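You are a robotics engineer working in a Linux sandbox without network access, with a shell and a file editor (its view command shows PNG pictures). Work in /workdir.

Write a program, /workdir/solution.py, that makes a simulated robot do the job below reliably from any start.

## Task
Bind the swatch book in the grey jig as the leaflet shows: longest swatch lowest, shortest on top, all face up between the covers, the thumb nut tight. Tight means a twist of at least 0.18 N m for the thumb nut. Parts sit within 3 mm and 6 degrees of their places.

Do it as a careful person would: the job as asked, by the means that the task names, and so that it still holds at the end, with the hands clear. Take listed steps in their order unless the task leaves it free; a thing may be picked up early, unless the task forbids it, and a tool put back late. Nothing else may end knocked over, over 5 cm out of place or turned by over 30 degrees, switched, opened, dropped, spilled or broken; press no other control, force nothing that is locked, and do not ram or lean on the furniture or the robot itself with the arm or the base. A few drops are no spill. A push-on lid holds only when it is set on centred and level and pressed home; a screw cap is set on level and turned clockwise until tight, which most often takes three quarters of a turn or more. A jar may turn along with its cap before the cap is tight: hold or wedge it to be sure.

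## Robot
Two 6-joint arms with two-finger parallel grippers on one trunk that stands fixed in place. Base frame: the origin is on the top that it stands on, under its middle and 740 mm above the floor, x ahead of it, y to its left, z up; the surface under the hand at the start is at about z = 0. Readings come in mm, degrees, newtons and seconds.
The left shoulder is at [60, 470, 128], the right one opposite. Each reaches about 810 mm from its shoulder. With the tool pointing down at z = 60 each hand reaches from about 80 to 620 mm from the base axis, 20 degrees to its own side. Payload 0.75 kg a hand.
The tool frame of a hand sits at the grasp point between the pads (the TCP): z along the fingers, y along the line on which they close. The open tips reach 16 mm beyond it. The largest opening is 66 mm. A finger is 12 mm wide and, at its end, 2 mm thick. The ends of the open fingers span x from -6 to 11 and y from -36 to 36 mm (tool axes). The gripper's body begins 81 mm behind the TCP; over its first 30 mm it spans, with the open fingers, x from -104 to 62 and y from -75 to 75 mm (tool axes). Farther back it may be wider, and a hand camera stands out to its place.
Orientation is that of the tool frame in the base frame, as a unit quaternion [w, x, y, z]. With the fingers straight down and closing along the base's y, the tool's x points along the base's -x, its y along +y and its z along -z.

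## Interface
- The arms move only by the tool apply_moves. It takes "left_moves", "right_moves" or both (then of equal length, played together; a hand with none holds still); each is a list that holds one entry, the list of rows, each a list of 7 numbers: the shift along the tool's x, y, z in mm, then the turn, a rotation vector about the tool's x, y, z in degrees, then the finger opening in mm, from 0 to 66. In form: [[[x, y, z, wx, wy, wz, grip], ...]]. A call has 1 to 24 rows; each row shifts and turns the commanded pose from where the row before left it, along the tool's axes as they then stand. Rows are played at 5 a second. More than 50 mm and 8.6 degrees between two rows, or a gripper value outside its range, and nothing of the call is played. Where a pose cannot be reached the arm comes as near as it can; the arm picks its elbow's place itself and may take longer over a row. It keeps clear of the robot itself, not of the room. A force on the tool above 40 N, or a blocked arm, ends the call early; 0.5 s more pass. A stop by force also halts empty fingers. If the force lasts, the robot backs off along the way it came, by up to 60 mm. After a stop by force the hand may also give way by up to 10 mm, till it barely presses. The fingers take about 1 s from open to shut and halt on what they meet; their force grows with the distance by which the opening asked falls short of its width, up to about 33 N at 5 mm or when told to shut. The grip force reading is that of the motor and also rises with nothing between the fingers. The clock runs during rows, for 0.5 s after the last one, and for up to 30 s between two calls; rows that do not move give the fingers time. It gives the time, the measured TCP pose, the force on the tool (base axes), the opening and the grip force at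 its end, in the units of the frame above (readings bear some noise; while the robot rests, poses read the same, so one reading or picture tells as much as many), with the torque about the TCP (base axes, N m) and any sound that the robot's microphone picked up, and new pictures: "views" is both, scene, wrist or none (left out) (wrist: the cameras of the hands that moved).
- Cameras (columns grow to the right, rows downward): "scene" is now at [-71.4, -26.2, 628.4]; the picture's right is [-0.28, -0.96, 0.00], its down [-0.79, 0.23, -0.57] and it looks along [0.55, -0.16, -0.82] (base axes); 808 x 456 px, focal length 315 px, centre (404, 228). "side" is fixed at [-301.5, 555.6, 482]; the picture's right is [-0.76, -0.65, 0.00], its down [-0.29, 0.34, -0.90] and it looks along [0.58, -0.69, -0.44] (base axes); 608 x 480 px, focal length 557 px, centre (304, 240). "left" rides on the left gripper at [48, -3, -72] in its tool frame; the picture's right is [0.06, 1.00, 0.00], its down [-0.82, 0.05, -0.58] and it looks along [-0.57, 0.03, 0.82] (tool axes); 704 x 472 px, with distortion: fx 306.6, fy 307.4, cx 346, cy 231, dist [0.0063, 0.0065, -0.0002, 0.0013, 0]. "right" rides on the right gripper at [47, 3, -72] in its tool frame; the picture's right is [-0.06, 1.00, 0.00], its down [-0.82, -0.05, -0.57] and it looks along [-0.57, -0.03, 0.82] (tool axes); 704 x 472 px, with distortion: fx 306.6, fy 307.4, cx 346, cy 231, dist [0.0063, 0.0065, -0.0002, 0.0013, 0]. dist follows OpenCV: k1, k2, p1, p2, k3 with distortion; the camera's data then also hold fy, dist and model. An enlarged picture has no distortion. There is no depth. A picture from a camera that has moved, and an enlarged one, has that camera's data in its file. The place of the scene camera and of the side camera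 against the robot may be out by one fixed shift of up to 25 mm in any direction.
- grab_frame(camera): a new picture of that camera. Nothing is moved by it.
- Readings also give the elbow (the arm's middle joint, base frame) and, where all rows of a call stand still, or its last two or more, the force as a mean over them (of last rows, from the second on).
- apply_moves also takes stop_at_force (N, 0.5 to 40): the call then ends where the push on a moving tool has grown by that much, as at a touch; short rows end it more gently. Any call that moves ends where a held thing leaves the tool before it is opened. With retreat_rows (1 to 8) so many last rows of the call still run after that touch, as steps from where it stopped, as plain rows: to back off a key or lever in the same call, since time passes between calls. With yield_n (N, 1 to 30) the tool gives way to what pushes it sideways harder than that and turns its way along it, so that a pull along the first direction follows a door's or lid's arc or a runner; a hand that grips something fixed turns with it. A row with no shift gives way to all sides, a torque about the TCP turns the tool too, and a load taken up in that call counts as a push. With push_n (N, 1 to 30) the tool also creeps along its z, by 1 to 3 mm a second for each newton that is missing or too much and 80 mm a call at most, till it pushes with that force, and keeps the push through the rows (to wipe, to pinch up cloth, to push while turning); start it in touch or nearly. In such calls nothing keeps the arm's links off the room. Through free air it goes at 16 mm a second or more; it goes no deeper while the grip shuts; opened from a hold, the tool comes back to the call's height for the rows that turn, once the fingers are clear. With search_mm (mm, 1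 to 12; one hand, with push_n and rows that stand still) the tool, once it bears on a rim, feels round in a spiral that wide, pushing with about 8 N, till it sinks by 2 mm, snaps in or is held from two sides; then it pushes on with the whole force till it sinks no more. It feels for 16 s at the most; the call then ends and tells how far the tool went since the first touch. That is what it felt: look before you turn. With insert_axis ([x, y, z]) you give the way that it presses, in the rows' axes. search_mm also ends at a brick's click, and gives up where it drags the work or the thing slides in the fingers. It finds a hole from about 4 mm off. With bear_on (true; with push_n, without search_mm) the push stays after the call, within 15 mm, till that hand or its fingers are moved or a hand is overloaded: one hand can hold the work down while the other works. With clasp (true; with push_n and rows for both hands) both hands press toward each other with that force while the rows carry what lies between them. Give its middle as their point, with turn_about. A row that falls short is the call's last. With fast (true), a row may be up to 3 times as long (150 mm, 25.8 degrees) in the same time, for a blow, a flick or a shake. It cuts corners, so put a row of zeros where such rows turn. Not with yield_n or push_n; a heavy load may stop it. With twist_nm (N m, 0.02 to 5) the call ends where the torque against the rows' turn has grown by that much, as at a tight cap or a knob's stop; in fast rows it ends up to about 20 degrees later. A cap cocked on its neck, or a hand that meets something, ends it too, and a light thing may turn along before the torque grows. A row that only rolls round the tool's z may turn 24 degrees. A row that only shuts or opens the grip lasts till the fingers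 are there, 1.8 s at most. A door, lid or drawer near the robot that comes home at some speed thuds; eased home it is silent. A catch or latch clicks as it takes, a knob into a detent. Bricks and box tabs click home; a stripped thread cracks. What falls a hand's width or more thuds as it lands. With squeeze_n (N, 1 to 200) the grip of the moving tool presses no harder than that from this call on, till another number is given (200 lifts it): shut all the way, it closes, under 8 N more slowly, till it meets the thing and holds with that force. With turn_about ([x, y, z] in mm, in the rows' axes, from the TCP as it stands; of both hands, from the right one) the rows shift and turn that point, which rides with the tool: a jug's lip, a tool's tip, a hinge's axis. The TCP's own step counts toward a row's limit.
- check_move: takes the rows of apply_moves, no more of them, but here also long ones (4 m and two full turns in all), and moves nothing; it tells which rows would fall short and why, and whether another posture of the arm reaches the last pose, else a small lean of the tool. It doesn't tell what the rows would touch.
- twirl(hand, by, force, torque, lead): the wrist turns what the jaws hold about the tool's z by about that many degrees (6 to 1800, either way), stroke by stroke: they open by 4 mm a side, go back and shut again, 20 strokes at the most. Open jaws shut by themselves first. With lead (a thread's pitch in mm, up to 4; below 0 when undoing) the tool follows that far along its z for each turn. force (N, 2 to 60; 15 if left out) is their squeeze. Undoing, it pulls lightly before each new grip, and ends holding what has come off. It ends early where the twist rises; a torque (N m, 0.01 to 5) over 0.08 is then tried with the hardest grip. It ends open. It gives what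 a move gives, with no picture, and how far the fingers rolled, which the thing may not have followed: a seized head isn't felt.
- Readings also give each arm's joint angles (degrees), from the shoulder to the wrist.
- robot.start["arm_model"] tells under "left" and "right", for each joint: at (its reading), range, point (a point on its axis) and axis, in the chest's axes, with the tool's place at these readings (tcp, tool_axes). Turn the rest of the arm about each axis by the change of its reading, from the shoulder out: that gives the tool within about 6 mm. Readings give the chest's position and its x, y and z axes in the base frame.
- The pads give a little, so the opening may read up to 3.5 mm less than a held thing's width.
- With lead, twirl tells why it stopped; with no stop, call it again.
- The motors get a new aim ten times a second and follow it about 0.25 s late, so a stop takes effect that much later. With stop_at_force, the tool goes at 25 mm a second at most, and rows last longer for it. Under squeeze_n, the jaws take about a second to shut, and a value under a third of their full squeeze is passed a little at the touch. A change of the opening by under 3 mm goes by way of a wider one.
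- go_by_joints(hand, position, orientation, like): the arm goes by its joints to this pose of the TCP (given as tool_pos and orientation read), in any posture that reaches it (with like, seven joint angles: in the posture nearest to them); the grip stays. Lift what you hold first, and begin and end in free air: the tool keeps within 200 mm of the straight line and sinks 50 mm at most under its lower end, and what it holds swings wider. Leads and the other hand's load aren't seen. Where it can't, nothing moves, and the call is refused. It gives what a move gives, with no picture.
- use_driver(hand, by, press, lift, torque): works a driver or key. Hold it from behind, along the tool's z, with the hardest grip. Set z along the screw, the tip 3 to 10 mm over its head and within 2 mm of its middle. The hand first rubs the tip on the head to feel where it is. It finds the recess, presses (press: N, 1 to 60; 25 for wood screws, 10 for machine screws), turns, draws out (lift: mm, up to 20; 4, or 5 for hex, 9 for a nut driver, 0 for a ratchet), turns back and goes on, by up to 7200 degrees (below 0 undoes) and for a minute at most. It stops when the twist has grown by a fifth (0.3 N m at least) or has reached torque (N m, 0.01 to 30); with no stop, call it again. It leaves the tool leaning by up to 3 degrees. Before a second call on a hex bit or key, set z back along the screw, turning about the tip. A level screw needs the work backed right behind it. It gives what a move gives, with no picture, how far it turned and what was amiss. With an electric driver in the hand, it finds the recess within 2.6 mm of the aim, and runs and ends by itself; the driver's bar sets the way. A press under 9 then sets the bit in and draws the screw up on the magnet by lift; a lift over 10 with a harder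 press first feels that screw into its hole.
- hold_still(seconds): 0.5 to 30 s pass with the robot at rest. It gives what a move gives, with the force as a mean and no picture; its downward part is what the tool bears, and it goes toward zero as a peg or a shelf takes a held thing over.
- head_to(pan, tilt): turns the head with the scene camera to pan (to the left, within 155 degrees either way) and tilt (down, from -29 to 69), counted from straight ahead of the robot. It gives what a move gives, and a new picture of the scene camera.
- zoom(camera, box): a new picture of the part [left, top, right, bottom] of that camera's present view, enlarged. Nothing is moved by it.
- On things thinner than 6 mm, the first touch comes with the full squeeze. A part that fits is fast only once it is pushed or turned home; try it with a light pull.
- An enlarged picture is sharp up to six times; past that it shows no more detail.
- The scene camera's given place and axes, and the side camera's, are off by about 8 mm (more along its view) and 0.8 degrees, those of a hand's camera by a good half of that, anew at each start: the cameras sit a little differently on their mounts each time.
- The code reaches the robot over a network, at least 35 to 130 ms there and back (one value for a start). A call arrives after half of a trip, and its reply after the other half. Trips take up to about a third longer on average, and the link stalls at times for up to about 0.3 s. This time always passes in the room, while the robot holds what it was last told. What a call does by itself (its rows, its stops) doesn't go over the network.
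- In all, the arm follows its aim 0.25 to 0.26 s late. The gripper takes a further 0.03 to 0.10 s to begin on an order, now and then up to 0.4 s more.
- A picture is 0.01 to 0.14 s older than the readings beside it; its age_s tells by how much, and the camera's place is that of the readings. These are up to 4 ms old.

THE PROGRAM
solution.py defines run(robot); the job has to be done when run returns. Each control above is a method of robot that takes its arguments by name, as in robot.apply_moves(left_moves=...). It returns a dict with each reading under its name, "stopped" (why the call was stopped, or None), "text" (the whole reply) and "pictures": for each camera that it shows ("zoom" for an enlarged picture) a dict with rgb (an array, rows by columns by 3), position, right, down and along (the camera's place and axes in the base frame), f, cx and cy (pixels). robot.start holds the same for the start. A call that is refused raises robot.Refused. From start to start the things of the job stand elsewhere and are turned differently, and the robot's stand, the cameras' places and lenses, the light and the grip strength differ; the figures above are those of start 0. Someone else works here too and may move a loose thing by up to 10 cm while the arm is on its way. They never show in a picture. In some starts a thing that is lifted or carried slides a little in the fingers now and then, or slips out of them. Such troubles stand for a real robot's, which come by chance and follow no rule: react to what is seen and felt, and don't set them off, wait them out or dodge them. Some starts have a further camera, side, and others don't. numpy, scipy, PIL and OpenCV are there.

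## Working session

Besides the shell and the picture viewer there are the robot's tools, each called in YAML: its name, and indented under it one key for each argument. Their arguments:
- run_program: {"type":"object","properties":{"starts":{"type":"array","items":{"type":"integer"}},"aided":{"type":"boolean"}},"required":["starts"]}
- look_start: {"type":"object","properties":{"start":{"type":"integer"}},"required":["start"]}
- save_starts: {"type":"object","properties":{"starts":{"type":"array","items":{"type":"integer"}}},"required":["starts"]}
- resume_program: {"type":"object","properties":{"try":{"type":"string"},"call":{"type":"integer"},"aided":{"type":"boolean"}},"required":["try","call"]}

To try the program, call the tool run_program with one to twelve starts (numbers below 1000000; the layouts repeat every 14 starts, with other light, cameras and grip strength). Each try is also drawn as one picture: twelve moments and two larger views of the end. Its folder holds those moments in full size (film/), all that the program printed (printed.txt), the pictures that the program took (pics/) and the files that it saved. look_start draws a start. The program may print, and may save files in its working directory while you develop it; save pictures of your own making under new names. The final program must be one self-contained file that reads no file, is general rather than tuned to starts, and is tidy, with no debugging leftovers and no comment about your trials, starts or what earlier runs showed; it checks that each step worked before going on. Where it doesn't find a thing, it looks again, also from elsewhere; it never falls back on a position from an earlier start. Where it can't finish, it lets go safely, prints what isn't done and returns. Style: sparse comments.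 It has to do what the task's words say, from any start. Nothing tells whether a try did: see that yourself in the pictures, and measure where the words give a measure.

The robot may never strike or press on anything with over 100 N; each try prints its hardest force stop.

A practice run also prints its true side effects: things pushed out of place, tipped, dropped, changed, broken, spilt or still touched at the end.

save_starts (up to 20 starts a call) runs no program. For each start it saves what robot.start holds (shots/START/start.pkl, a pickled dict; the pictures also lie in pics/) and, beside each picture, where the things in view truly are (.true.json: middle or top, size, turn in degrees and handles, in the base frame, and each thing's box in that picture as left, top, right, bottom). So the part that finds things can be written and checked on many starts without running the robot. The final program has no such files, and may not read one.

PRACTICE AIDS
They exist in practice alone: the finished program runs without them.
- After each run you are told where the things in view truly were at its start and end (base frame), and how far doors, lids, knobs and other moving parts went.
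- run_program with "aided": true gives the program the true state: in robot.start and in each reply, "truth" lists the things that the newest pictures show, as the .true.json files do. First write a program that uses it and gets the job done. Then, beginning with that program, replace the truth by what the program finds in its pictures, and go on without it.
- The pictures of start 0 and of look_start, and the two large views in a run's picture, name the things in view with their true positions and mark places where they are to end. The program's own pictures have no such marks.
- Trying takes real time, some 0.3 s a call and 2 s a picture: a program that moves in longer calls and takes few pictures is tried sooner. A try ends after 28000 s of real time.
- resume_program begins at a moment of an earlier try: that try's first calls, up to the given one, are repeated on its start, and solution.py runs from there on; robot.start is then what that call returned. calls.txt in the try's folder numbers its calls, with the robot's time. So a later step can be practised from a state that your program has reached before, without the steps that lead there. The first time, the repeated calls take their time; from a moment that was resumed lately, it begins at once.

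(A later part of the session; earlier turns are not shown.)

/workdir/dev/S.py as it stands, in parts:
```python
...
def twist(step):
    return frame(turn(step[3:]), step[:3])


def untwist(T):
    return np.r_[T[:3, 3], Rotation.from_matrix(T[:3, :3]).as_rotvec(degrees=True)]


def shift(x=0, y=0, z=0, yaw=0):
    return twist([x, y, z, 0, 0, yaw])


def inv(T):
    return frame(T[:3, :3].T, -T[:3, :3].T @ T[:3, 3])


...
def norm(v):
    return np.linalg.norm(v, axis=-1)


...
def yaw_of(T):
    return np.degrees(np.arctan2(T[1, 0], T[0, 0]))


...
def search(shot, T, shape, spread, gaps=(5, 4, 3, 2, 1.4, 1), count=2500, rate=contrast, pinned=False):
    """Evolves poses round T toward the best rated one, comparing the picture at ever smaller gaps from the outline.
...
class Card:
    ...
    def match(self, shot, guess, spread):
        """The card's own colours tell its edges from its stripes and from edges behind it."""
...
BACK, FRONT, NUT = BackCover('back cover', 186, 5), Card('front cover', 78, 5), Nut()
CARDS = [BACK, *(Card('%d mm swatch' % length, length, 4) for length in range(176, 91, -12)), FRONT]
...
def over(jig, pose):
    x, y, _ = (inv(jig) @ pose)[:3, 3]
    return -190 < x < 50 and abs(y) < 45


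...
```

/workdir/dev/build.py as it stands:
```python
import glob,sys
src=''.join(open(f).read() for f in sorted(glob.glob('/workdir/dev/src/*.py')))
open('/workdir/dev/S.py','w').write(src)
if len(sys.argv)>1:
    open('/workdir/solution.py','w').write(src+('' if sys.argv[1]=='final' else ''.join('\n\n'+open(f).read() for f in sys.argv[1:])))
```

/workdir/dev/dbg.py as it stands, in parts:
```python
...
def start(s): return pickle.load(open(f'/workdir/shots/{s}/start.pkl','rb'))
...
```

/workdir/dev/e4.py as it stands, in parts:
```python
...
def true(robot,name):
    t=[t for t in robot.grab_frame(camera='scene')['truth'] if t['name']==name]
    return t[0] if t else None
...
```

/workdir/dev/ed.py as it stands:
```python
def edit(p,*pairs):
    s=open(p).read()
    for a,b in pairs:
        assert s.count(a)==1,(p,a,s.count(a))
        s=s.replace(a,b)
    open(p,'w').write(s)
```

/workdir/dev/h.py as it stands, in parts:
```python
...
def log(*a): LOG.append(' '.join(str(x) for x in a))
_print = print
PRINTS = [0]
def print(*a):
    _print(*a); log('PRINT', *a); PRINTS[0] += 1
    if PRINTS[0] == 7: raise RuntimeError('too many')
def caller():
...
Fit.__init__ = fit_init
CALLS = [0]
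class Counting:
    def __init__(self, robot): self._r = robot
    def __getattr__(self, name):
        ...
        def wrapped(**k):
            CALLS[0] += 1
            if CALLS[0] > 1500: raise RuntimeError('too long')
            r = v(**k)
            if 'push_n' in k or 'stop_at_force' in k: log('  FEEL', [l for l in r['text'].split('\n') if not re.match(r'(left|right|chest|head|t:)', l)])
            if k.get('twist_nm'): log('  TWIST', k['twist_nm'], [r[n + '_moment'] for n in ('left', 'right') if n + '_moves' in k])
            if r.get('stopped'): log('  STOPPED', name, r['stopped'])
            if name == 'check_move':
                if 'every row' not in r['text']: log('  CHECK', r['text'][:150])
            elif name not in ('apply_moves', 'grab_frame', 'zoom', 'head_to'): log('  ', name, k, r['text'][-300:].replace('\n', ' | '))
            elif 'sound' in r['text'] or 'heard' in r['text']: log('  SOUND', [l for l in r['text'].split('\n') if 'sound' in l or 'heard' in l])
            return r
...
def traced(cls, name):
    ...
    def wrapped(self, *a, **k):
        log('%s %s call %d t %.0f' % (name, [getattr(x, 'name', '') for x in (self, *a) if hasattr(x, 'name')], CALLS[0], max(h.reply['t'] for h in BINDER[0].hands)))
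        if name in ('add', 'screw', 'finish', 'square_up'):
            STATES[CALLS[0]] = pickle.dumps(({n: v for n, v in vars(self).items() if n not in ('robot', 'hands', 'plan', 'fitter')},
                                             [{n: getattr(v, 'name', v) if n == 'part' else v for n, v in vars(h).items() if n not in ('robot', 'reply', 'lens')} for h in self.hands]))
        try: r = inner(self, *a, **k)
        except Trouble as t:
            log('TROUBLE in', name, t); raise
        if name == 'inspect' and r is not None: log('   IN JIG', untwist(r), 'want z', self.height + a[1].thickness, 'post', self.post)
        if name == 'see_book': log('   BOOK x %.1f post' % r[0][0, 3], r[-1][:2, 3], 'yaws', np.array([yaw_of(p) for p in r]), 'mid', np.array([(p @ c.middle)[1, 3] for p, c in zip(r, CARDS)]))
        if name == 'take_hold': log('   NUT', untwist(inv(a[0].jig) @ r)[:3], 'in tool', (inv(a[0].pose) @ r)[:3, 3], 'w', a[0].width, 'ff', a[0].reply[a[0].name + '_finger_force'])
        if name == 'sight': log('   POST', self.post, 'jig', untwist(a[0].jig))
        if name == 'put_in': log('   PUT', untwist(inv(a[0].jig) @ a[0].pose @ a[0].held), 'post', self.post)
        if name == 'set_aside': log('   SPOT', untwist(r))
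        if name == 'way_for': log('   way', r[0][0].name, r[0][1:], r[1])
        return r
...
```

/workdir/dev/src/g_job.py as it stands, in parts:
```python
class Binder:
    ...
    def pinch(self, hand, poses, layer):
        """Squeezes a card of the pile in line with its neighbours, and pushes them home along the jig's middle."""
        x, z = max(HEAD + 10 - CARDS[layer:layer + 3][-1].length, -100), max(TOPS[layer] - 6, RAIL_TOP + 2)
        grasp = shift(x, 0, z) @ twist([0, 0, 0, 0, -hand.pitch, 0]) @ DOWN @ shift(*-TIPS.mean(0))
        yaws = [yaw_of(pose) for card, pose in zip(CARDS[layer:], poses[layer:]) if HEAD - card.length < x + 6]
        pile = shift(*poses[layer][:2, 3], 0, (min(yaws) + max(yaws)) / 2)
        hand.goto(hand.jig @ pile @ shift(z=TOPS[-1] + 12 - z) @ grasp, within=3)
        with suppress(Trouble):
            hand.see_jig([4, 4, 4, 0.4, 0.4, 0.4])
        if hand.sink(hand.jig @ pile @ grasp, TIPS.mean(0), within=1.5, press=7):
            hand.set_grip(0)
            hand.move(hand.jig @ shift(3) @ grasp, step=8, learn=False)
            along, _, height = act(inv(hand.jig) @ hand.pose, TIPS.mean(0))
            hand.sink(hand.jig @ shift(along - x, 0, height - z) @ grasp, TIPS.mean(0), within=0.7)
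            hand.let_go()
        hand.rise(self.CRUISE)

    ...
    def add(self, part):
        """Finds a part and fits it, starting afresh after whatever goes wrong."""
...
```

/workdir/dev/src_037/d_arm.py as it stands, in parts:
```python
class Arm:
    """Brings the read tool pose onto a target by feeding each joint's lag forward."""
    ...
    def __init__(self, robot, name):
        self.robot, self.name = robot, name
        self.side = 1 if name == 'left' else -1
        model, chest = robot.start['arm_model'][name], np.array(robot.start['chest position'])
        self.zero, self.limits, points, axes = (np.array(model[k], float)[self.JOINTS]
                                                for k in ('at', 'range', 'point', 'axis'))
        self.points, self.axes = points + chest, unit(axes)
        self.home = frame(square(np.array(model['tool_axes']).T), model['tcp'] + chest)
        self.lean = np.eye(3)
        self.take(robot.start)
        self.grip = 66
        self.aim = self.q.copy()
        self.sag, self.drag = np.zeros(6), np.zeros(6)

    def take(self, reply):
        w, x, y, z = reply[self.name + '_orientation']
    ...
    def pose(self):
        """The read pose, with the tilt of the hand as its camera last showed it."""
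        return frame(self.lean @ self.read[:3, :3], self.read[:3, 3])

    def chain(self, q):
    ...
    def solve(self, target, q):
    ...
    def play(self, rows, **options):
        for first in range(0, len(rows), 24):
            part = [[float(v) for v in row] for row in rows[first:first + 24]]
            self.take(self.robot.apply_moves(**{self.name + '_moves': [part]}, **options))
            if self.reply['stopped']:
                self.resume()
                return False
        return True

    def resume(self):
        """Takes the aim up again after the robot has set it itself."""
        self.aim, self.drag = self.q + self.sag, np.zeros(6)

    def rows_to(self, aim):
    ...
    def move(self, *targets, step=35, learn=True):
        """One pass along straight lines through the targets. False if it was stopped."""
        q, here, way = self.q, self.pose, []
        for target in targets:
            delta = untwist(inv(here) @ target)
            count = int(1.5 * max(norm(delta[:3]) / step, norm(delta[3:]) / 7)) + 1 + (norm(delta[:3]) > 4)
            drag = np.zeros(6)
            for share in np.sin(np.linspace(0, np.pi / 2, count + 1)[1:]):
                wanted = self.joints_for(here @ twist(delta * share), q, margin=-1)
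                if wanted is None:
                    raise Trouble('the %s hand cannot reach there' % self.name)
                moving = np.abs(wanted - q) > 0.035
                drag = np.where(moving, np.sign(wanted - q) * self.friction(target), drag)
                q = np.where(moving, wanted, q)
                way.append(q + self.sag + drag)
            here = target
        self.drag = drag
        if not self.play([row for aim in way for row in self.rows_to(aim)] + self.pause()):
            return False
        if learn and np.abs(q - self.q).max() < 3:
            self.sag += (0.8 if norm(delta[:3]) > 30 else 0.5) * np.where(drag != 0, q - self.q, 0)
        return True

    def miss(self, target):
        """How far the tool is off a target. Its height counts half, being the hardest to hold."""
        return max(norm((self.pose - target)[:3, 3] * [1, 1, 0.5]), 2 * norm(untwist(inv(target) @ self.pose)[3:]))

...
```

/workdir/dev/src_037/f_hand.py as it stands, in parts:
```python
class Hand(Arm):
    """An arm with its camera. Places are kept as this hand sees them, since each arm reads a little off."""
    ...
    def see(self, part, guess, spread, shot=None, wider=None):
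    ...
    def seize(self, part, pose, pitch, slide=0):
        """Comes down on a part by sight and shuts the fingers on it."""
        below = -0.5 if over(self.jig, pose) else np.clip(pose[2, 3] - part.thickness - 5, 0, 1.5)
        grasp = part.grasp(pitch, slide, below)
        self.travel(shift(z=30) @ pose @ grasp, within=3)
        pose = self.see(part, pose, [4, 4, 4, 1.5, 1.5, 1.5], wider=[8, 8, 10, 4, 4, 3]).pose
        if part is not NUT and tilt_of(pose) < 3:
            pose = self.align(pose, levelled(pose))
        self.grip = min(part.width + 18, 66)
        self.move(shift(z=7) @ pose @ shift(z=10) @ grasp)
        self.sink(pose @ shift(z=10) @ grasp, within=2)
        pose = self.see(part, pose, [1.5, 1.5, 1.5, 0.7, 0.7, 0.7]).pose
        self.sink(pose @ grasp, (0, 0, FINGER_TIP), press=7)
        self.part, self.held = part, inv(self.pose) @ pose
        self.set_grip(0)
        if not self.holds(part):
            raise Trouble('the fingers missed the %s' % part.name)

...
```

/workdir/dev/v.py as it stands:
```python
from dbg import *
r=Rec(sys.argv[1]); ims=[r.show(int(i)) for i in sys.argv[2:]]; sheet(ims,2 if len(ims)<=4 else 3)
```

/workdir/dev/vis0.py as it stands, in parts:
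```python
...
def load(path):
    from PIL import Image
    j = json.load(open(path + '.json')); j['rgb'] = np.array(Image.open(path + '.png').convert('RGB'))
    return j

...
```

```bash
cd /workdir/dev; python3 - <<'E'
import pickle,numpy as np,glob
np.set_printoptions(precision=1,suppress=True,linewidth=220)
J,_=pickle.load(open('../runs/038_start157/more.pkl','rb'))
for name,caller,h,q0,aim0,sag0,want,aim,q,t,F in J:
    if 740<t<980 and name=='right': print(caller,t,'sag',sag0,'aim0-q0',aim0-q0,'aim-want',aim-want,'q-want',q-want,F)
for f in sorted(glob.glob('../runs/03[78]_*/more.pkl')):
    J,_=pickle.load(open(f,'rb'))
    print(f[8:22], *[(n,np.min([j[5] for j in J if j[0]==n],0).round(1).tolist()[1:3],np.max([j[5] for j in J if j[0]==n],0).round(1).tolist()[1:3], np.abs([j[5] for j in J if j[0]==n]).max(0).round(1)[[0,3,4,5]].tolist()) for n in ('left','right')])
E
```

```text
travel/goto 744.6 sag [-0.   0.5 -0.9 -0.3  0.6 -0. ] aim0-q0 [ 0.2  0.3 -0.7 -0.2  0.8 -0.3] aim-want [ 0.2  1.2 -1.3 -0.2  0.7  0.2] q-want [-0.   2.1 -2.8 -0.4  1.7 -0.2] [-6.2, -8.1, -1.8]
travel/goto 745.8 sag [-0.  -1.2  1.4 -0.1 -0.7  0.2] aim0-q0 [ 0.2 -0.9  1.6  0.2 -0.9  0.4] aim-want [-0.  -2.   1.8  0.1 -0.8  0.3] q-want [-0.  -0.1  0.8 -0.3 -0.6  0.3] [7.0, 9.4, 0.7]
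travel/goto 751.3 sag [-0.  -1.2  1.   0.1 -0.4  0. ] aim0-q0 [ 0.  -1.9  0.9  0.4 -0.2  0.1] aim-want [-0.2 -1.8  1.3 -0.1 -0.5  0.2] q-want [-0.  -0.8  1.3  0.4 -0.8 -0.1] [5.3, 2.1, -0.5]
travel/goto 754.5 sag [ 0.  -0.5 -0.1 -0.2  0.3  0.1] aim0-q0 [-0.2 -1.   0.  -0.5  0.3  0.3] aim-want [ 0.   0.1  0.3 -0.1  0.2 -0. ] q-want [ 0.1 -0.1  0.   0.2 -0.1  0.4] [0.6, 0.0, 0.9]
add/seize 757.1 sag [ 0.  -0.4 -0.1 -0.4  0.3 -0.2] aim0-q0 [-0.1  0.2  0.3 -0.3  0.2 -0.5] aim-want [-0.2  0.2  0.3 -0.6  0.2 -0.4] q-want [ 0.1  0.  -0.1  0.1  0.1 -0. ] [-0.1, 0.9, 1.5]
rise/goto 767.9 sag [-0.  -0.4 -0.  -0.5  0.3 -0.2] aim0-q0 [-0.1  0.1  0.2 -0.8  0.3  0.2] aim-want [-0.  -1.  -0.4 -0.6  0.4 -0. ] q-want [ 0.  -0.1  0.3 -0.  -0.  -0.3] [-0.4, 0.6, -2.7]
travel/goto 772.0 sag [-0.  -0.4 -0.3 -0.5  0.3  0.1] aim0-q0 [-0.  -1.  -0.8 -0.6  0.4  0.3] aim-want [ 0.2  0.4 -0.7 -0.3  0.4 -0.1] q-want [-0.   1.4 -2.2 -0.6  1.   0.2] [-1.9, -3.5, -0.4]
take_hold/goto 811.2 sag [ 0.  -1.5  1.4 -0.  -0.5 -0.1] aim0-q0 [ 0.  -1.3  1.   0.1 -0.4 -0.9] aim-want [-0.2 -0.7  1.   0.1 -0.5  0.1] q-want [ 0.1  0.4 -0.4 -0.2  0.3 -0.2] [-7.0, -8.0, -1.4]
take_hold/goto 814.3 sag [-0.  -1.7  1.6  0.1 -0.7 -0. ] aim0-q0 [-0.3 -1.1  1.6 -0.  -0.5 -0.6] aim-want [-0.3 -2.5  1.2  0.2 -0.6 -0.2] q-want [-0.   0.2 -0.1  0.3  0.1  0.2] [2.4, 2.5, -1.5]
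take_hold/goto 832.5 sag [-0.  -1.8  1.7 -0.1 -0.7 -0.2] aim0-q0 [-0.2 -2.1  1.4 -0.1 -0.2  0.2] aim-want [ 0.2 -1.   1.3 -0.2 -0.6  0. ] q-want [-0.1 -0.3  0.6  0.1 -0.5  0.2] [-5.3, -9.0, -1.5]
take_hold/goto 844.3 sag [ 0.  -1.7  1.4 -0.1 -0.5 -0.2] aim0-q0 [-0.  -1.8  2.3  0.1 -1.2  0. ] aim-want [-0.2 -2.5  1.   0.1 -0.4 -0.4] q-want [ 0.1  0.5 -0.9 -0.1  0.6  0.1] [-1.2, -0.4, -2.4]
take_hold/goto 849.5 sag [-0.  -1.9  1.8 -0.1 -0.8 -0.3] aim0-q0 [-0.2 -2.1  1.5  0.  -0.7 -1.1] aim-want [ 0.2 -1.1  2.2 -0.2 -0.9 -0.1] q-want [-0.   0.   0.1 -0.1 -0.1 -0.1] [-1.9, -2.2, 0.5]
screw/nudge 853.7 sag [-0.  -1.9  1.8  0.  -0.7 -0.2] aim0-q0 [ 0.2 -1.2  2.2  0.1 -0.7  0.2] aim-want [-0.3 -1.1  1.4  0.  -0.6 -0.4] q-want [ 0.2  0.2 -0.3 -0.   0.3  0.1] [3.3, 6.1, 7.7]
take_hold/goto 866.2 sag [-0.  -1.9  1.8  0.  -0.7 -0.2] aim0-q0 [-0.2 -1.8  2.2  0.1 -1.1 -1.1] aim-want [-0.  -2.7  1.4  0.2 -0.6 -0.1] q-want [-0.  -0.2  0.3  0.  -0.   0.1] [-0.1, 1.0, -2.2]
take_hold/goto 871.3 sag [-0.  -1.8  1.7  0.  -0.7 -0.3] aim0-q0 [ 0.  -2.2  1.2 -0.2 -0.1  0. ] aim-want [-0.  -1.1  1.3 -0.1 -0.6 -0.1] q-want [-0.   0.  -0.  -0.1  0.1 -0.1] [-4.1, -8.2, -0.7]
take_hold/goto 875.4 sag [-0.  -1.9  1.7  0.  -0.7 -0.2] aim0-q0 [-0.  -1.3  1.6 -0.3 -0.7 -0.2] aim-want [-0.  -1.1  1.3 -0.1 -0.6 -0. ] q-want [-0.   0.1 -0.4 -0.2  0.5 -0. ] [-6.3, -8.7, -1.7]
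take_hold/goto 910.7 sag [-0.  -1.9  1.9  0.2 -0.9 -0.2] aim0-q0 [-0.  -1.9  1.4  0.1 -0.5  0.3] aim-want [ 0.2 -1.1  1.5  0.  -0.8 -0. ] q-want [-0.   0.1  0.1  0.  -0.2 -0.2] [-3.4, -6.1, -1.1]
take_hold/goto 913.8 sag [-0.  -2.   1.8  0.2 -0.9 -0.1] aim0-q0 [ 0.2 -1.3  1.5  0.  -0.3  0.4] aim-want [ 0.  -2.8  1.4  0.2 -0.8  0.1] q-want [ 0.   0.2 -0.4  0.   0.3  0.2] [1.5, 1.0, -2.2]
take_hold/goto 932.3 sag [-0.  -2.1  2.   0.2 -1.  -0.2] aim0-q0 [-0.1 -2.1  1.4  0.2 -0.4 -0.6] aim-want [ 0.2 -2.9  2.4  0.3 -0.9  0. ] q-want [-0.  -0.5  1.1  0.1 -0.8 -0.5] [6.2, 9.3, 0.4]
screw/nudge 937.2 sag [ 0.  -1.9  1.5  0.1 -0.6  0.1] aim0-q0 [ 0.1 -2.2  1.1  0.2 -0.5  0.1] aim-want [-0.2 -1.1  1.1  0.1 -0.5 -0.1] q-want [ 0.3 -0.4  0.9 -0.1 -0.4  0.1] [-8.2, -8.7, 0.4]
take_hold/goto 948.0 sag [ 0.  -1.9  1.5  0.1 -0.6  0.1] aim0-q0 [ 0.  -1.9  1.8  0.1 -1.1 -0.3] aim-want [ 0.3 -2.6  1.1  0.1 -0.5  0.3] q-want [ 0.1  0.2 -0.3 -0.1  0.4 -0.5] [-0.3, -1.1, -1.8]
screw/nudge 952.5 sag [-0.  -2.   1.6  0.1 -0.8  0.3] aim0-q0 [ 0.2 -3.   1.9 -0.1 -0.6  0.9] aim-want [-0.3 -1.2  1.3  0.1 -0.7  0.1] q-want [ 0.3  0.5 -1.   0.   1.2 -0. ] [-9.2, -11.3, 2.0]
screw/nudge 966.2 sag [-0.  -2.   1.6  0.1 -0.8  0.3] aim0-q0 [-0.  -1.9  2.   0.3 -1.1  0.5] aim-want [-0.3 -1.2  1.3  0.1 -0.7  0.1] q-want [ 0.3  0.2 -0.4  0.   0.7 -0.1] [-7.9, -9.8, -0.4]
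rise/goto 970.9 sag [-0.  -2.   1.6  0.1 -0.8  0.3] aim0-q0 [-0.1 -1.9  0.9  0.2 -0.1  0.5] aim-want [-0.  -1.2  1.3  0.2 -0.7  0.5] q-want [-0.   1.6 -2.8  0.   1.4 -0.2] [-4.3, -4.1, 0.3]
travel/goto 977.5 sag [-0.  -3.3  3.9  0.1 -1.9  0.5] aim0-q0 [-0.  -2.8  4.1  0.2 -2.1  0.7] aim-want [ 0.2 -4.   4.3  0.2 -2.   0.7] q-want [-0.  -2.6  4.9  0.  -2.7 -0.3] [2.4, 5.3, 0.2]
travel/goto 978.6 sag [-0.  -3.3  3.9  0.1 -1.9  0.5] aim0-q0 [ 0.2 -1.4 -0.6  0.2  0.7  1. ] aim-want [-0.1 -2.6  3.5 -0.1 -1.9  0.7] q-want [-0.  -2.2  4.3 -0.5 -2.2  0. ] [-3.1, -6.5, -1.0]
travel/goto 979.8 sag [-0.  -3.3  3.9  0.1 -1.9  0.5] aim0-q0 [-0.  -0.4 -0.8  0.3  0.4  0.7] aim-want [-0.1 -2.6  3.5  0.2 -1.9  0.5] q-want [ 0.  -2.1  4.  -0.2 -1.8  0. ] [-2.1, -4.5, -1.2]
037_start14/mo ('left', [-1.8, -0.6], [0.0, 0.7], [0.2, 1.0, 0.8, 0.5]) ('right', [-1.6, -0.9], [0.3, 1.2], [0.6, 1.1, 1.0, 1.3])
037_start15/mo ('left', [-1.1, -0.4], [0.4, 1.2], [0.3, 0.9, 0.9, 0.6]) ('right', [-1.9, -0.8], [0.6, 2.2], [0.4, 0.7, 1.3, 0.7])
037_start16/mo ('left', [-2.0, -0.5], [0.4, 2.6], [0.3, 0.9, 1.7, 1.8]) ('right', [-1.1, -0.9], [0.4, 1.1], [0.3, 0.9, 0.7, 0.8])
037_start19/mo ('left', [-0.8, -1.2], [1.1, 1.0], [0.8, 1.1, 0.7, 0.7]) ('right', [-1.7, -0.4], [0.4, 1.1], [0.4, 1.0, 0.8, 0.9])
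037_start20/mo ('left', [-0.8, -1.0], [0.6, 0.7], [0.7, 1.3, 0.9, 0.8]) ('right', [-1.5, -0.6], [0.3, 2.3], [0.3, 0.9, 1.4, 0.6])
037_start21/mo ('left', [-1.0, -1.0], [0.7, 1.4], [0.6, 0.7, 1.2, 0.6]) ('right', [-1.1, -0.6], [0.6, 0.9], [0.5, 0.6, 0.8, 0.9])
037_start22/mo ('left', [-0.7, -0.9], [0.6, 0.4], [0.7, 1.0, 0.6, 0.5]) ('right', [-1.6, -0.6], [0.2, 1.6], [0.3, 1.0, 1.0, 0.7])
037_start23/mo ('left', [-1.4, -0.5], [0.4, 1.6], [0.5, 1.1, 1.0, 0.9]) ('right', [-1.4, -1.0], [0.8, 1.4], [0.6, 0.8, 1.2, 0.8])
037_start24/mo ('left', [-1.3, -0.7], [0.9, 1.7], [0.6, 0.5, 1.0, 0.9]) ('right', [-1.3, -0.9], [0.2, 0.6], [0.4, 1.0, 0.5, 1.0])
037_start25/mo ('left', [-1.4, -1.0], [0.2, 0.6], [0.4, 1.1, 0.7, 1.2]) ('right', [-1.4, -0.5], [0.3, 2.0], [0.4, 1.1, 1.2, 1.1])
037_start26/mo ('left', [-0.3, -1.9], [1.2, 3.3], [1.6, 1.4, 3.1, 1.0]) ('right', [-2.1, -0.6], [0.0, 2.1], [0.3, 1.0, 1.4, 0.7])
037_start27/mo ('left', [-0.8, -0.9], [0.7, 0.8], [0.6, 0.8, 0.7, 0.8]) ('right', [-0.7, -1.1], [0.6, 0.4], [0.6, 1.3, 0.6, 0.9])
038_start102/m ('left', [-0.7, -1.0], [0.8, 0.3], [0.7, 0.7, 0.6, 0.8]) ('right', [-2.3, -0.4], [0.3, 1.7], [0.4, 0.8, 1.3, 1.2])
038_start113/m ('left', [-1.3, -0.4], [0.3, 1.3], [0.5, 0.9, 0.9, 0.6]) ('right', [-1.2, -0.3], [0.4, 1.4], [0.3, 0.5, 1.2, 0.4])
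038_start124/m ('left', [-0.3, -1.0], [0.8, 0.0], [0.6, 0.9, 0.7, 0.7]) ('right', [-2.2, -1.0], [0.3, 2.5], [0.3, 1.0, 1.5, 1.3])
038_start135/m ('left', [-0.6, -2.7], [1.9, 0.4], [2.7, 1.9, 1.1, 3.1]) ('right', [-0.9, -0.7], [0.6, 1.0], [0.5, 0.6, 0.7, 0.5])
038_start146/m ('left', [-0.7, -0.6], [0.4, 0.3], [0.4, 0.8, 0.6, 0.5]) ('right', [-0.8, -0.4], [0.2, 0.7], [0.2, 0.5, 0.5, 0.1])
038_start157/m ('left', [-1.2, -0.7], [0.4, 1.5], [0.4, 0.9, 1.1, 0.4]) ('right', [-3.3, -0.9], [0.5, 3.9], [0.4, 0.9, 1.9, 0.5])
038_start168/m ('left', [-0.7, -1.1], [0.9, 0.1], [0.9, 0.7, 0.6, 1.0]) ('right', [-1.9, -0.3], [0.3, 2.1], [0.3, 0.9, 1.3, 1.1])
038_start179/m ('left', [-1.3, -0.7], [0.2, 0.7], [0.3, 1.0, 0.7, 0.9]) ('right', [-1.4, -0.6], [0.2, 1.9], [0.4, 0.9, 1.0, 0.8])
038_start190/m ('left', [-1.0, -0.9], [0.8, 1.1], [1.0, 0.7, 0.7, 1.0]) ('right', [-1.2, -1.1], [0.3, 0.5], [0.4, 1.2, 0.5, 0.8])
038_start201/m ('left', [-1.0, -1.0], [0.7, 0.7], [0.5, 0.8, 0.6, 0.7]) ('right', [-1.4, -1.0], [0.2, 0.8], [0.3, 1.0, 0.7, 0.9])
038_start212/m ('left', [-1.4, -1.0], [0.5, 1.0], [0.5, 1.1, 0.8, 1.1]) ('right', [-1.3, -1.3], [1.0, 1.5], [0.7, 0.9, 0.9, 0.9])
038_start223/m ('left', [-0.8, -1.0], [0.6, 0.7], [0.4, 0.6, 0.9, 0.6]) ('right', [-0.9, -1.3], [0.4, 0.6], [0.4, 1.0, 0.6, 0.8])
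```

```bash
cd /workdir/runs; for d in 02[6-9]_* 03*; do if [ -f $d/log.txt ]; then n=$(grep -c "^put_in" $d/log.txt); s=$(grep -n "STOPPED.*left the tool\|^TROUBLE in [a-z_]* the .* has slipped" $d/log.txt | head -1 | cut -d: -f1); if [ -n "$s" ]; then echo "$d put_ins $n SLIP: $(head -n $s $d/log.txt | grep "^add" | tail -1) | $(head -n $s $d/log.txt | grep -v "^ " | tail -1) | $(sed -n "$((s+1))p" $d/log.txt | cut -c1-150)"; else echo -n "$d:$n "; fi; fi; done
```

```text
026_start4:0 027_start0:0 027_start1:0 027_start2:0 027_start3:0 027_start5:0 027_start6:0 027_start7:0 027_start8:0 028_start0:0 028_start1:0 028_start10 put_ins 0 SLIP: add ['back cover'] call 18 t 48 | seize ['left', 'back cover'] call 22 t 65 |     mv rise/goto miss [ 0.  -0.2 -0.6] F [-2.9, 1.6, -0.2] w 0.1 part [ 83.1 273.8  95.9  -0.1   0.3  91.8]
028_start2:0 028_start7:0 028_start9:0 029_start10 put_ins 0 SLIP: add ['back cover'] call 18 t 49 | seize ['left', 'back cover'] call 69 t 123 |     mv rise/goto miss [ 0.1 -0.9  3.4] F [-1.1, 6.7, -2.3] w 0.0 part [-12.9  -2.  106.9  -0.7  -0.2   0.3]
029_start11:0 029_start12:0 029_start13:0 029_start2:0 029_start3:0 029_start4:0 029_start5:0 029_start6:0 029_start7:0 029_start8:0 029_start9:0 030_start10:0 030_start12:0 030_start2:0 030_start4:0 031_start11:0 032_start1:11 032_start10 put_ins 11 SLIP: add ['back cover'] call 14 t 41 | seize ['left', 'back cover'] call 23 t 68 |     mv rise/goto miss [-1.4 -0.7 -0.8] F [0.2, -0.4, -1.5] w 0.0 part [ 81.3 275.1  98.4  -0.    0.   91.3]
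032_start11 put_ins 9 SLIP: add ['back cover'] call 14 t 40 | seize ['left', 'back cover'] call 21 t 64 |     mv rise/goto miss [ 0.   0.6 -0.7] F [-0.1, -0.6, -0.3] w 0.1 part [  5.8 349.7  95.4  -0.3   0.   98.9]
032_start12:10 032_start2 put_ins 11 SLIP: add ['176 mm swatch'] call 58 t 109 | lower ['right'] call 91 t 163 |     sink settle/lower False 1.9,-0.3,38.2 0.6,0.2,30.9 -1.1,0.2,19.2 -2.0,-2.0,17.3 rot [-1.1  1.3 -0.1] F [-1.3, -1.8, -0.1] elbow 50
032_start3:11 032_start4:11 032_start6:10 032_start8:10 032_start9:1 033_start4:0 034_start4:0 035_start4:1 036_start4:1 037_start14:11 037_start15:11 037_start16:11 037_start19:11 037_start20:11 037_start21:11 037_start22:11 037_start23:11 037_start24:11 037_start25:11 037_start26:11 037_start27:11 038_start102:11 038_start113:11 038_start124:11 038_start135 put_ins 6 SLIP: add ['128 mm swatch'] call 236 t 346 | hover ['left'] call 253 t 381 |     mv travel/goto miss [ 3.  33.3 -7.8] F [3.9, -5.4, -0.4] w 0.2 part [ 2.9 33.8 89.2  1.2  0.   0.3]
038_start146 put_ins 1 SLIP: add ['back cover'] call 14 t 38 | hover ['left'] call 36 t 80 |     sink add/put_in False 0.3,-0.3,24.9 0.7,-1.4,17.1 -0.7,-0.1,7.7 -0.0,-0.8,4.4 -0.7,0.3,1.1 rot [ 1.6  0.3 -0.3] F [-0.5, -0.3, -0.2] elbow 75
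038_start157:11 038_start168:11 038_start179:11 038_start190:12 038_start201:11 038_start212:11 038_start223:11 
```

```bash
cd /workdir/dev;  python3 v.py 038_start146 20 24 25 27
```

```text
(no output)
```

View /workdir/pics/m.png

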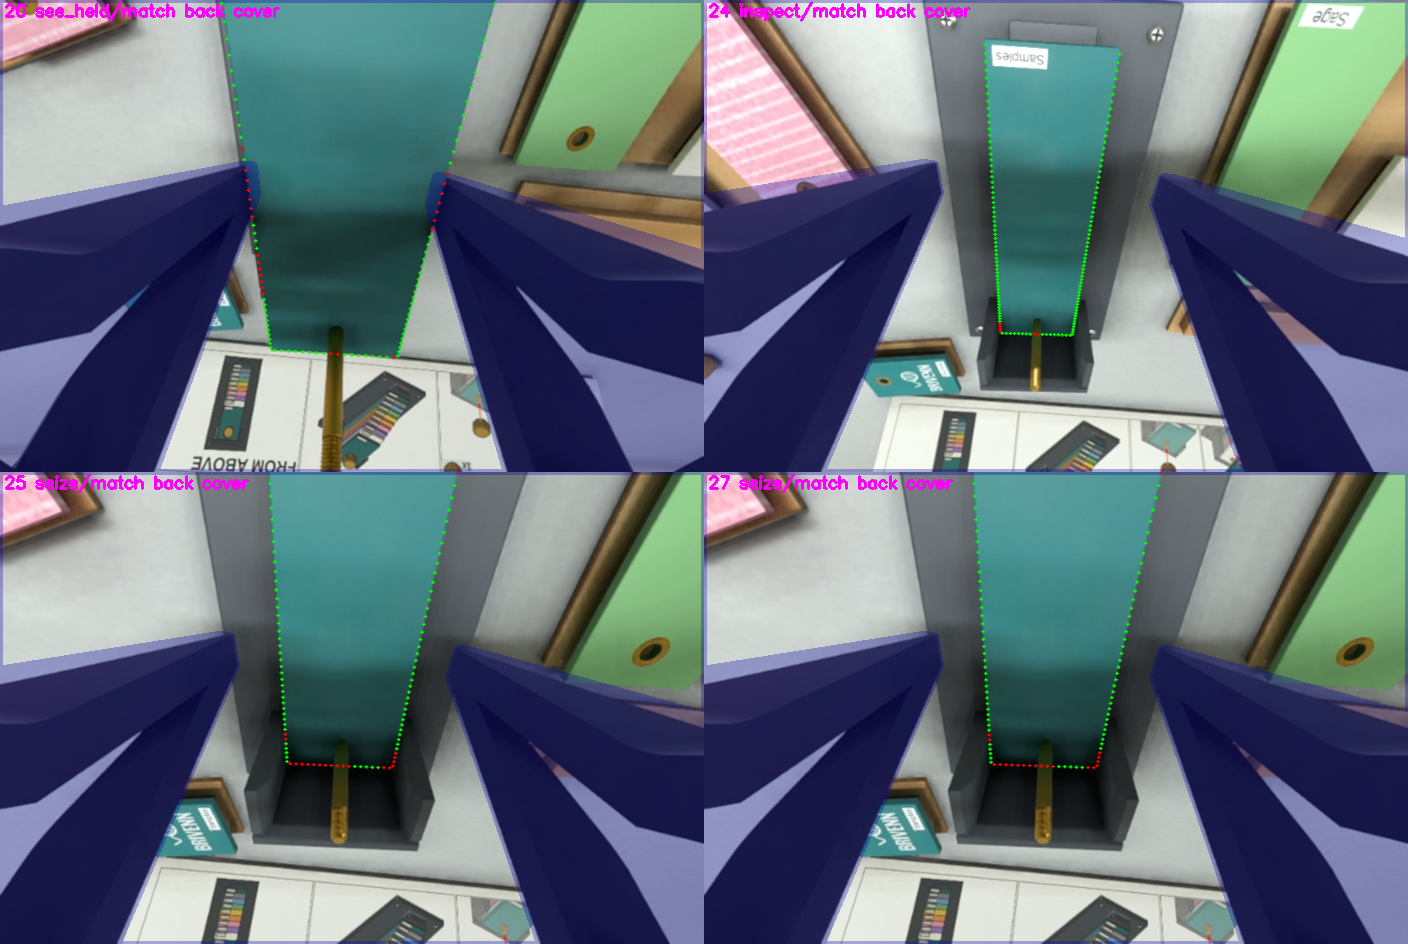

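```bash
cd /workdir/dev; python3 - <<'E'
from ed import edit
edit('src/d_arm.py',
("""        self.aim = self.q.copy()
        self.sag, self.drag = np.zeros(6), np.zeros(6)

    def take""","""        self.resume()

    def take"""),
("""        self.aim, self.drag = self.q + self.sag, np.zeros(6)
""","""        self.aim, self.sag, self.drag = self.q.copy(), np.zeros(6), np.zeros(6)
"""),
("""        if learn and np.abs(q - self.q).max() < 3:
            self.sag += (0.8 if norm(delta[:3]) > 30 else 0.5) * np.where(drag != 0, q - self.q, 0)
""","""        if self.miss(here) > 20:
            self.sag /= 2
        elif learn:
            self.sag += (0.8 if norm(delta[:3]) > 30 else 0.5) * np.where(drag != 0, q - self.q, 0)
"""))
edit('src/f_hand.py',
("""        below = -0.5 if over(self.jig, pose) else np.clip(pose[2, 3] - part.thickness - 5, 0, 1.5)
""","""        def corrected(spread, wider=None):
            try:
                return self.see(part, pose, spread, wider=wider).pose
            except Trouble:
                if norm((pose - self.jig)[:2, 3]) > 10:  # between the walls a card's head may lie in deep shadow
                    raise
                return pose

        below = -0.5 if over(self.jig, pose) and part is not BACK else np.clip(pose[2, 3] - part.thickness - 5, 0, 1.5)
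"""),
("pose = self.see(part, pose, [4, 4, 4, 1.5, 1.5, 1.5], wider=[8, 8, 10, 4, 4, 3]).pose","pose = corrected([4, 4, 4, 1.5, 1.5, 1.5], [8, 8, 10, 4, 4, 3])"),
("pose = self.see(part, pose, [1.5, 1.5, 1.5, 0.7, 0.7, 0.7]).pose","pose = corrected([1.5, 1.5, 1.5, 0.7, 0.7, 0.7])"))
edit('src/g_job.py',("hand.move(hand.jig @ shift(3) @ grasp","hand.move(hand.jig @ shift(4.5) @ grasp"))
edit('h.py',
("""    if PRINTS[0] == 7: raise RuntimeError('too many')""","""    if PRINTS[0] == 7: raise RuntimeError('too many')"""),
("""        if name in ('add', 'screw', 'finish', 'square_up'):""","""        if name == 'add': PRINTS[0] = 0
        if name in ('add', 'screw', 'finish', 'square_up'):"""),
("CALLS[0] > 1500","CALLS[0] > 2200"),
("_print(*a); log('PRINT'","_print(*[str(x)[:70] for x in a]) if not globals().get('QUIET') or 'Trying' not in str(a[0]) else 0; log('PRINT'"))
E
cat > drop.py <<'E'
QUIET = True
DROP = dict(left=None, done=set(), rng=None)
_seize2 = Hand.seize
def seize2(self, part, *a, **k):
    _seize2(self, part, *a, **k)
    if DROP['rng'] is None: DROP['rng'] = np.random.default_rng(int(abs(self.robot.start['left_tool_pos'][0] * 1000 + self.robot.start['right_tool_pos'][1] * 10)) + SEED)
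    if part.name not in DROP['done'] and WHICH(part):
        DROP['done'].add(part.name); DROP['left'] = int(DROP['rng'].integers(*ROWS))
Hand.seize = seize2
_play2 = Arm.play
def play2(self, rows, **o):
    if DROP['left'] is None or getattr(self, 'part', None) is None or o or self.grip > 1: return _play2(self, rows, **o)
    if DROP['left'] >= len(rows):
        DROP['left'] -= len(rows); return _play2(self, rows)
    k, DROP['left'] = DROP['left'], None
    rows = [list(r) for r in rows]
    for r in rows[k:]: r[6] = 66
    rest = rows[k + 3:]
    _play2(self, rows[:k + 3] + [[0] * 6 + [66]] * 2 + [[0] * 6 + [0]] * 5)
    T = self.chain(self.aim)[0]
    for r in rest[::-1]: T = T @ inv(twist(r[:6]))
    self.aim = self.solve(T, self.q)
    self.reply = dict(self.reply, stopped='fake slip')
    log('DROP', self.part.name, 'in', caller(), 'at', untwist(inv(self.jig) @ self.pose @ self.held), 'call', CALLS[0])
    return False
Arm.play = play2
_survey2 = Binder.survey
def survey2(self):
    _survey2(self)
    cv2.imwrite('plan%02d.jpg' % self.surveys, self.plan.rgb.clip(0, 255).astype(np.uint8)[..., ::-1])
    log('   MAP %d' % self.surveys, ' '.join('%.0f@%.0f,%.0f,%.0f' % (l, p[0, 3], p[1, 3], yaw_of(p)) for l, p in self.cards))
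Binder.survey = survey2
SEED, ROWS, WHICH = 0, (3, 30), lambda part: True
E
python3 build.py h.py drop.py; python3 -c "
import sys; sys.path.insert(0,'/workdir'); import solution"; cat mk.py; python3 - <<'E'
import pickle
d=pickle.load(open('/workdir/shots/0/start.pkl','rb'))
print(d['arm_model']['left'])
E
```

```text
"""mk.py RUN CALL exp.py : solution.py = core + harness + state + experiment"""
import sys,pickle,subprocess,base64,zlib
sys.path.insert(0,'/workdir/dev')
subprocess.run(['python3','/workdir/dev/build.py'])
from dbg import rundir
_,S=pickle.load(open(rundir(sys.argv[1])+'/more.pkl','rb'))
call=int(sys.argv[2])
if call not in S: print(sorted(S)); sys.exit(1)
open('/tmp/state.py','w').write("import base64,zlib\nBLOB=zlib.decompress(base64.b64decode(%r))\n"%base64.b64encode(zlib.compress(S[call])))
subprocess.run(['python3','/workdir/dev/build.py','/workdir/dev/h.py','/tmp/state.py',sys.argv[3]])
{'at': [55.67, 40.6, 0.0, 27.05, 0.13, 113.75, 55.12], 'range': [[-175.0, 175.0], [-104.0, 70.0], [0.0, 0.0], [2.0, 178.0], [-175.0, 175.0], [-105.0, 126.0], [-175.0, 175.0]], 'point': [[60.0, 470.0, -48.0], [60.0, 470.0, 0.0], [60.0, 470.0, 0.0], [195.6, 271.5, 189.1], [299.9, 118.7, 265.1], [352.1, 42.3, 303.2], [350.5, 44.3, 198.5]], 'axis': [[0.0, 0.0, -1.0], [0.8258, 0.564, 0.0], [0.0, 0.0, 0.0], [0.8258, 0.564, 0.0], [-0.5216, 0.7637, -0.3804], [0.8262, 0.5633, -0.0021], [0.0155, -0.019, 0.9997]], 'slides': [False, False, False, False, False, False, False], 'tcp': [349.1, 46.1, 103.5], 'tool_axes': [[-0.9998, 0.0096, 0.0149], [0.0098, 0.9998, 0.0188], [-0.0147, 0.019, -0.9997]]}
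```

```bash
cd /workdir/dev; python3 - <<'E'
from ed import edit
edit('h.py',("""            if r.get('stopped'): log('  STOPPED'""","""            if name == 'head_to' and r.get('truth'): TRUTH[:] = r['truth']
            if r.get('stopped'): log('  STOPPED'"""),("CALLS = [0]\n","CALLS, TRUTH = [0], []\n"))
E
ls ../shots/0/pics | head; python3 -c "
import json; d=json.load(open('/workdir/shots/0/pics/000_scene.true.json')); print(str(d)[:700])"
```

```text
000_left.json
000_left.png
000_left.true.json
000_right.json
000_right.png
000_right.true.json
000_scene.json
000_scene.png
000_scene.true.json
000_side.json
{'time_s': 0.0, 'things': [{'name': 'back cover', 'centre': [427.0, 163.0, 43.0], 'size': [54.0, 186.0, 55.0], 'yaw': 20.0, 'tilt': 0, 'foot_top_z': [16.0, 71.0], 'box': [223, 199, 310, 251]}, {'name': 'grey swatch', 'centre': [246.0, -333.0, 18.0], 'size': [54.0, 176.0, 4.0], 'yaw': -70.0, 'tilt': 0, 'foot_top_z': [16.0, 20.0], 'box': [462, 210, 534, 275]}, {'name': 'blue swatch', 'centre': [192.0, 181.0, 18.0], 'size': [54.0, 164.0, 4.0], 'yaw': -65.0, 'tilt': 0, 'foot_top_z': [16.0, 20.0], 'box': [230, 283, 295, 366]}, {'name': 'green swatch', 'centre': [270.0, 30.0, 18.0], 'size': [54.0, 152.0, 4.0], 'yaw': -65.0, 'tilt': 0, 'foot_top_z': [16.0, 20.0], 'box': [305, 238, 366, 302]}, {'nam
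```

```bash
cd /workdir/dev; python3 - <<'E'
from ed import edit
edit('drop.py',("""    log('   MAP""","""    if DROP.get('last'): log('   TRUE', [(t['name'], t['centre'], t['yaw'], t['tilt']) for t in TRUTH if t['name'] == DROP['last']])
    log('   MAP"""),
("""    log('DROP',""","""    DROP['last'] = dict(zip([p.name for p in CARDS + [NUT]], ['back cover'] + [c + ' swatch' for c in 'grey blue green yellow orange pink purple white'.split()] + ['front cover', 'thumb nut']))[self.part.name]
    log('DROP',"""))
E
python3 build.py h.py drop.py; cat > rep.py <<'E'
import sys,glob,re
for f in sorted(glob.glob('/workdir/runs/%s*/log.txt'%sys.argv[1])):
    print('==',f.split('/')[-2]); out=''
    for l in open(f):
        l=l.rstrip()
        if l.startswith('DROP'):
            if out: print(out)
            m=re.match(r'DROP (.*) in (.*) at \[(.*)\]',l); v=[float(x) for x in m[3].split()]; out='%s @%.0f,%.0f,%.0f'%(m[1][:5],*v[:3])
        elif l.startswith('   TRUE') and 'T(' not in out:
            m=re.search(r"\[([-\d., ]+)\], ([-\d.]+), ([-\d.]+)",l); out+=' T(%s y%s t%s)'%(m[1].replace('.0','').replace(' ',''),m[2].replace('.0',''),m[3]) if m else ' T(unseen)'
        elif l.startswith('PRINT') and 'fake slip' not in l:
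            out+=' |'+re.sub(r'PRINT |Trying again: |the |\d+ mm swatch |back cover |front cover |thumb nut ','',l)[:34]
        elif l.startswith('END'): print(out,l)
E
```

```text
(no output)
```

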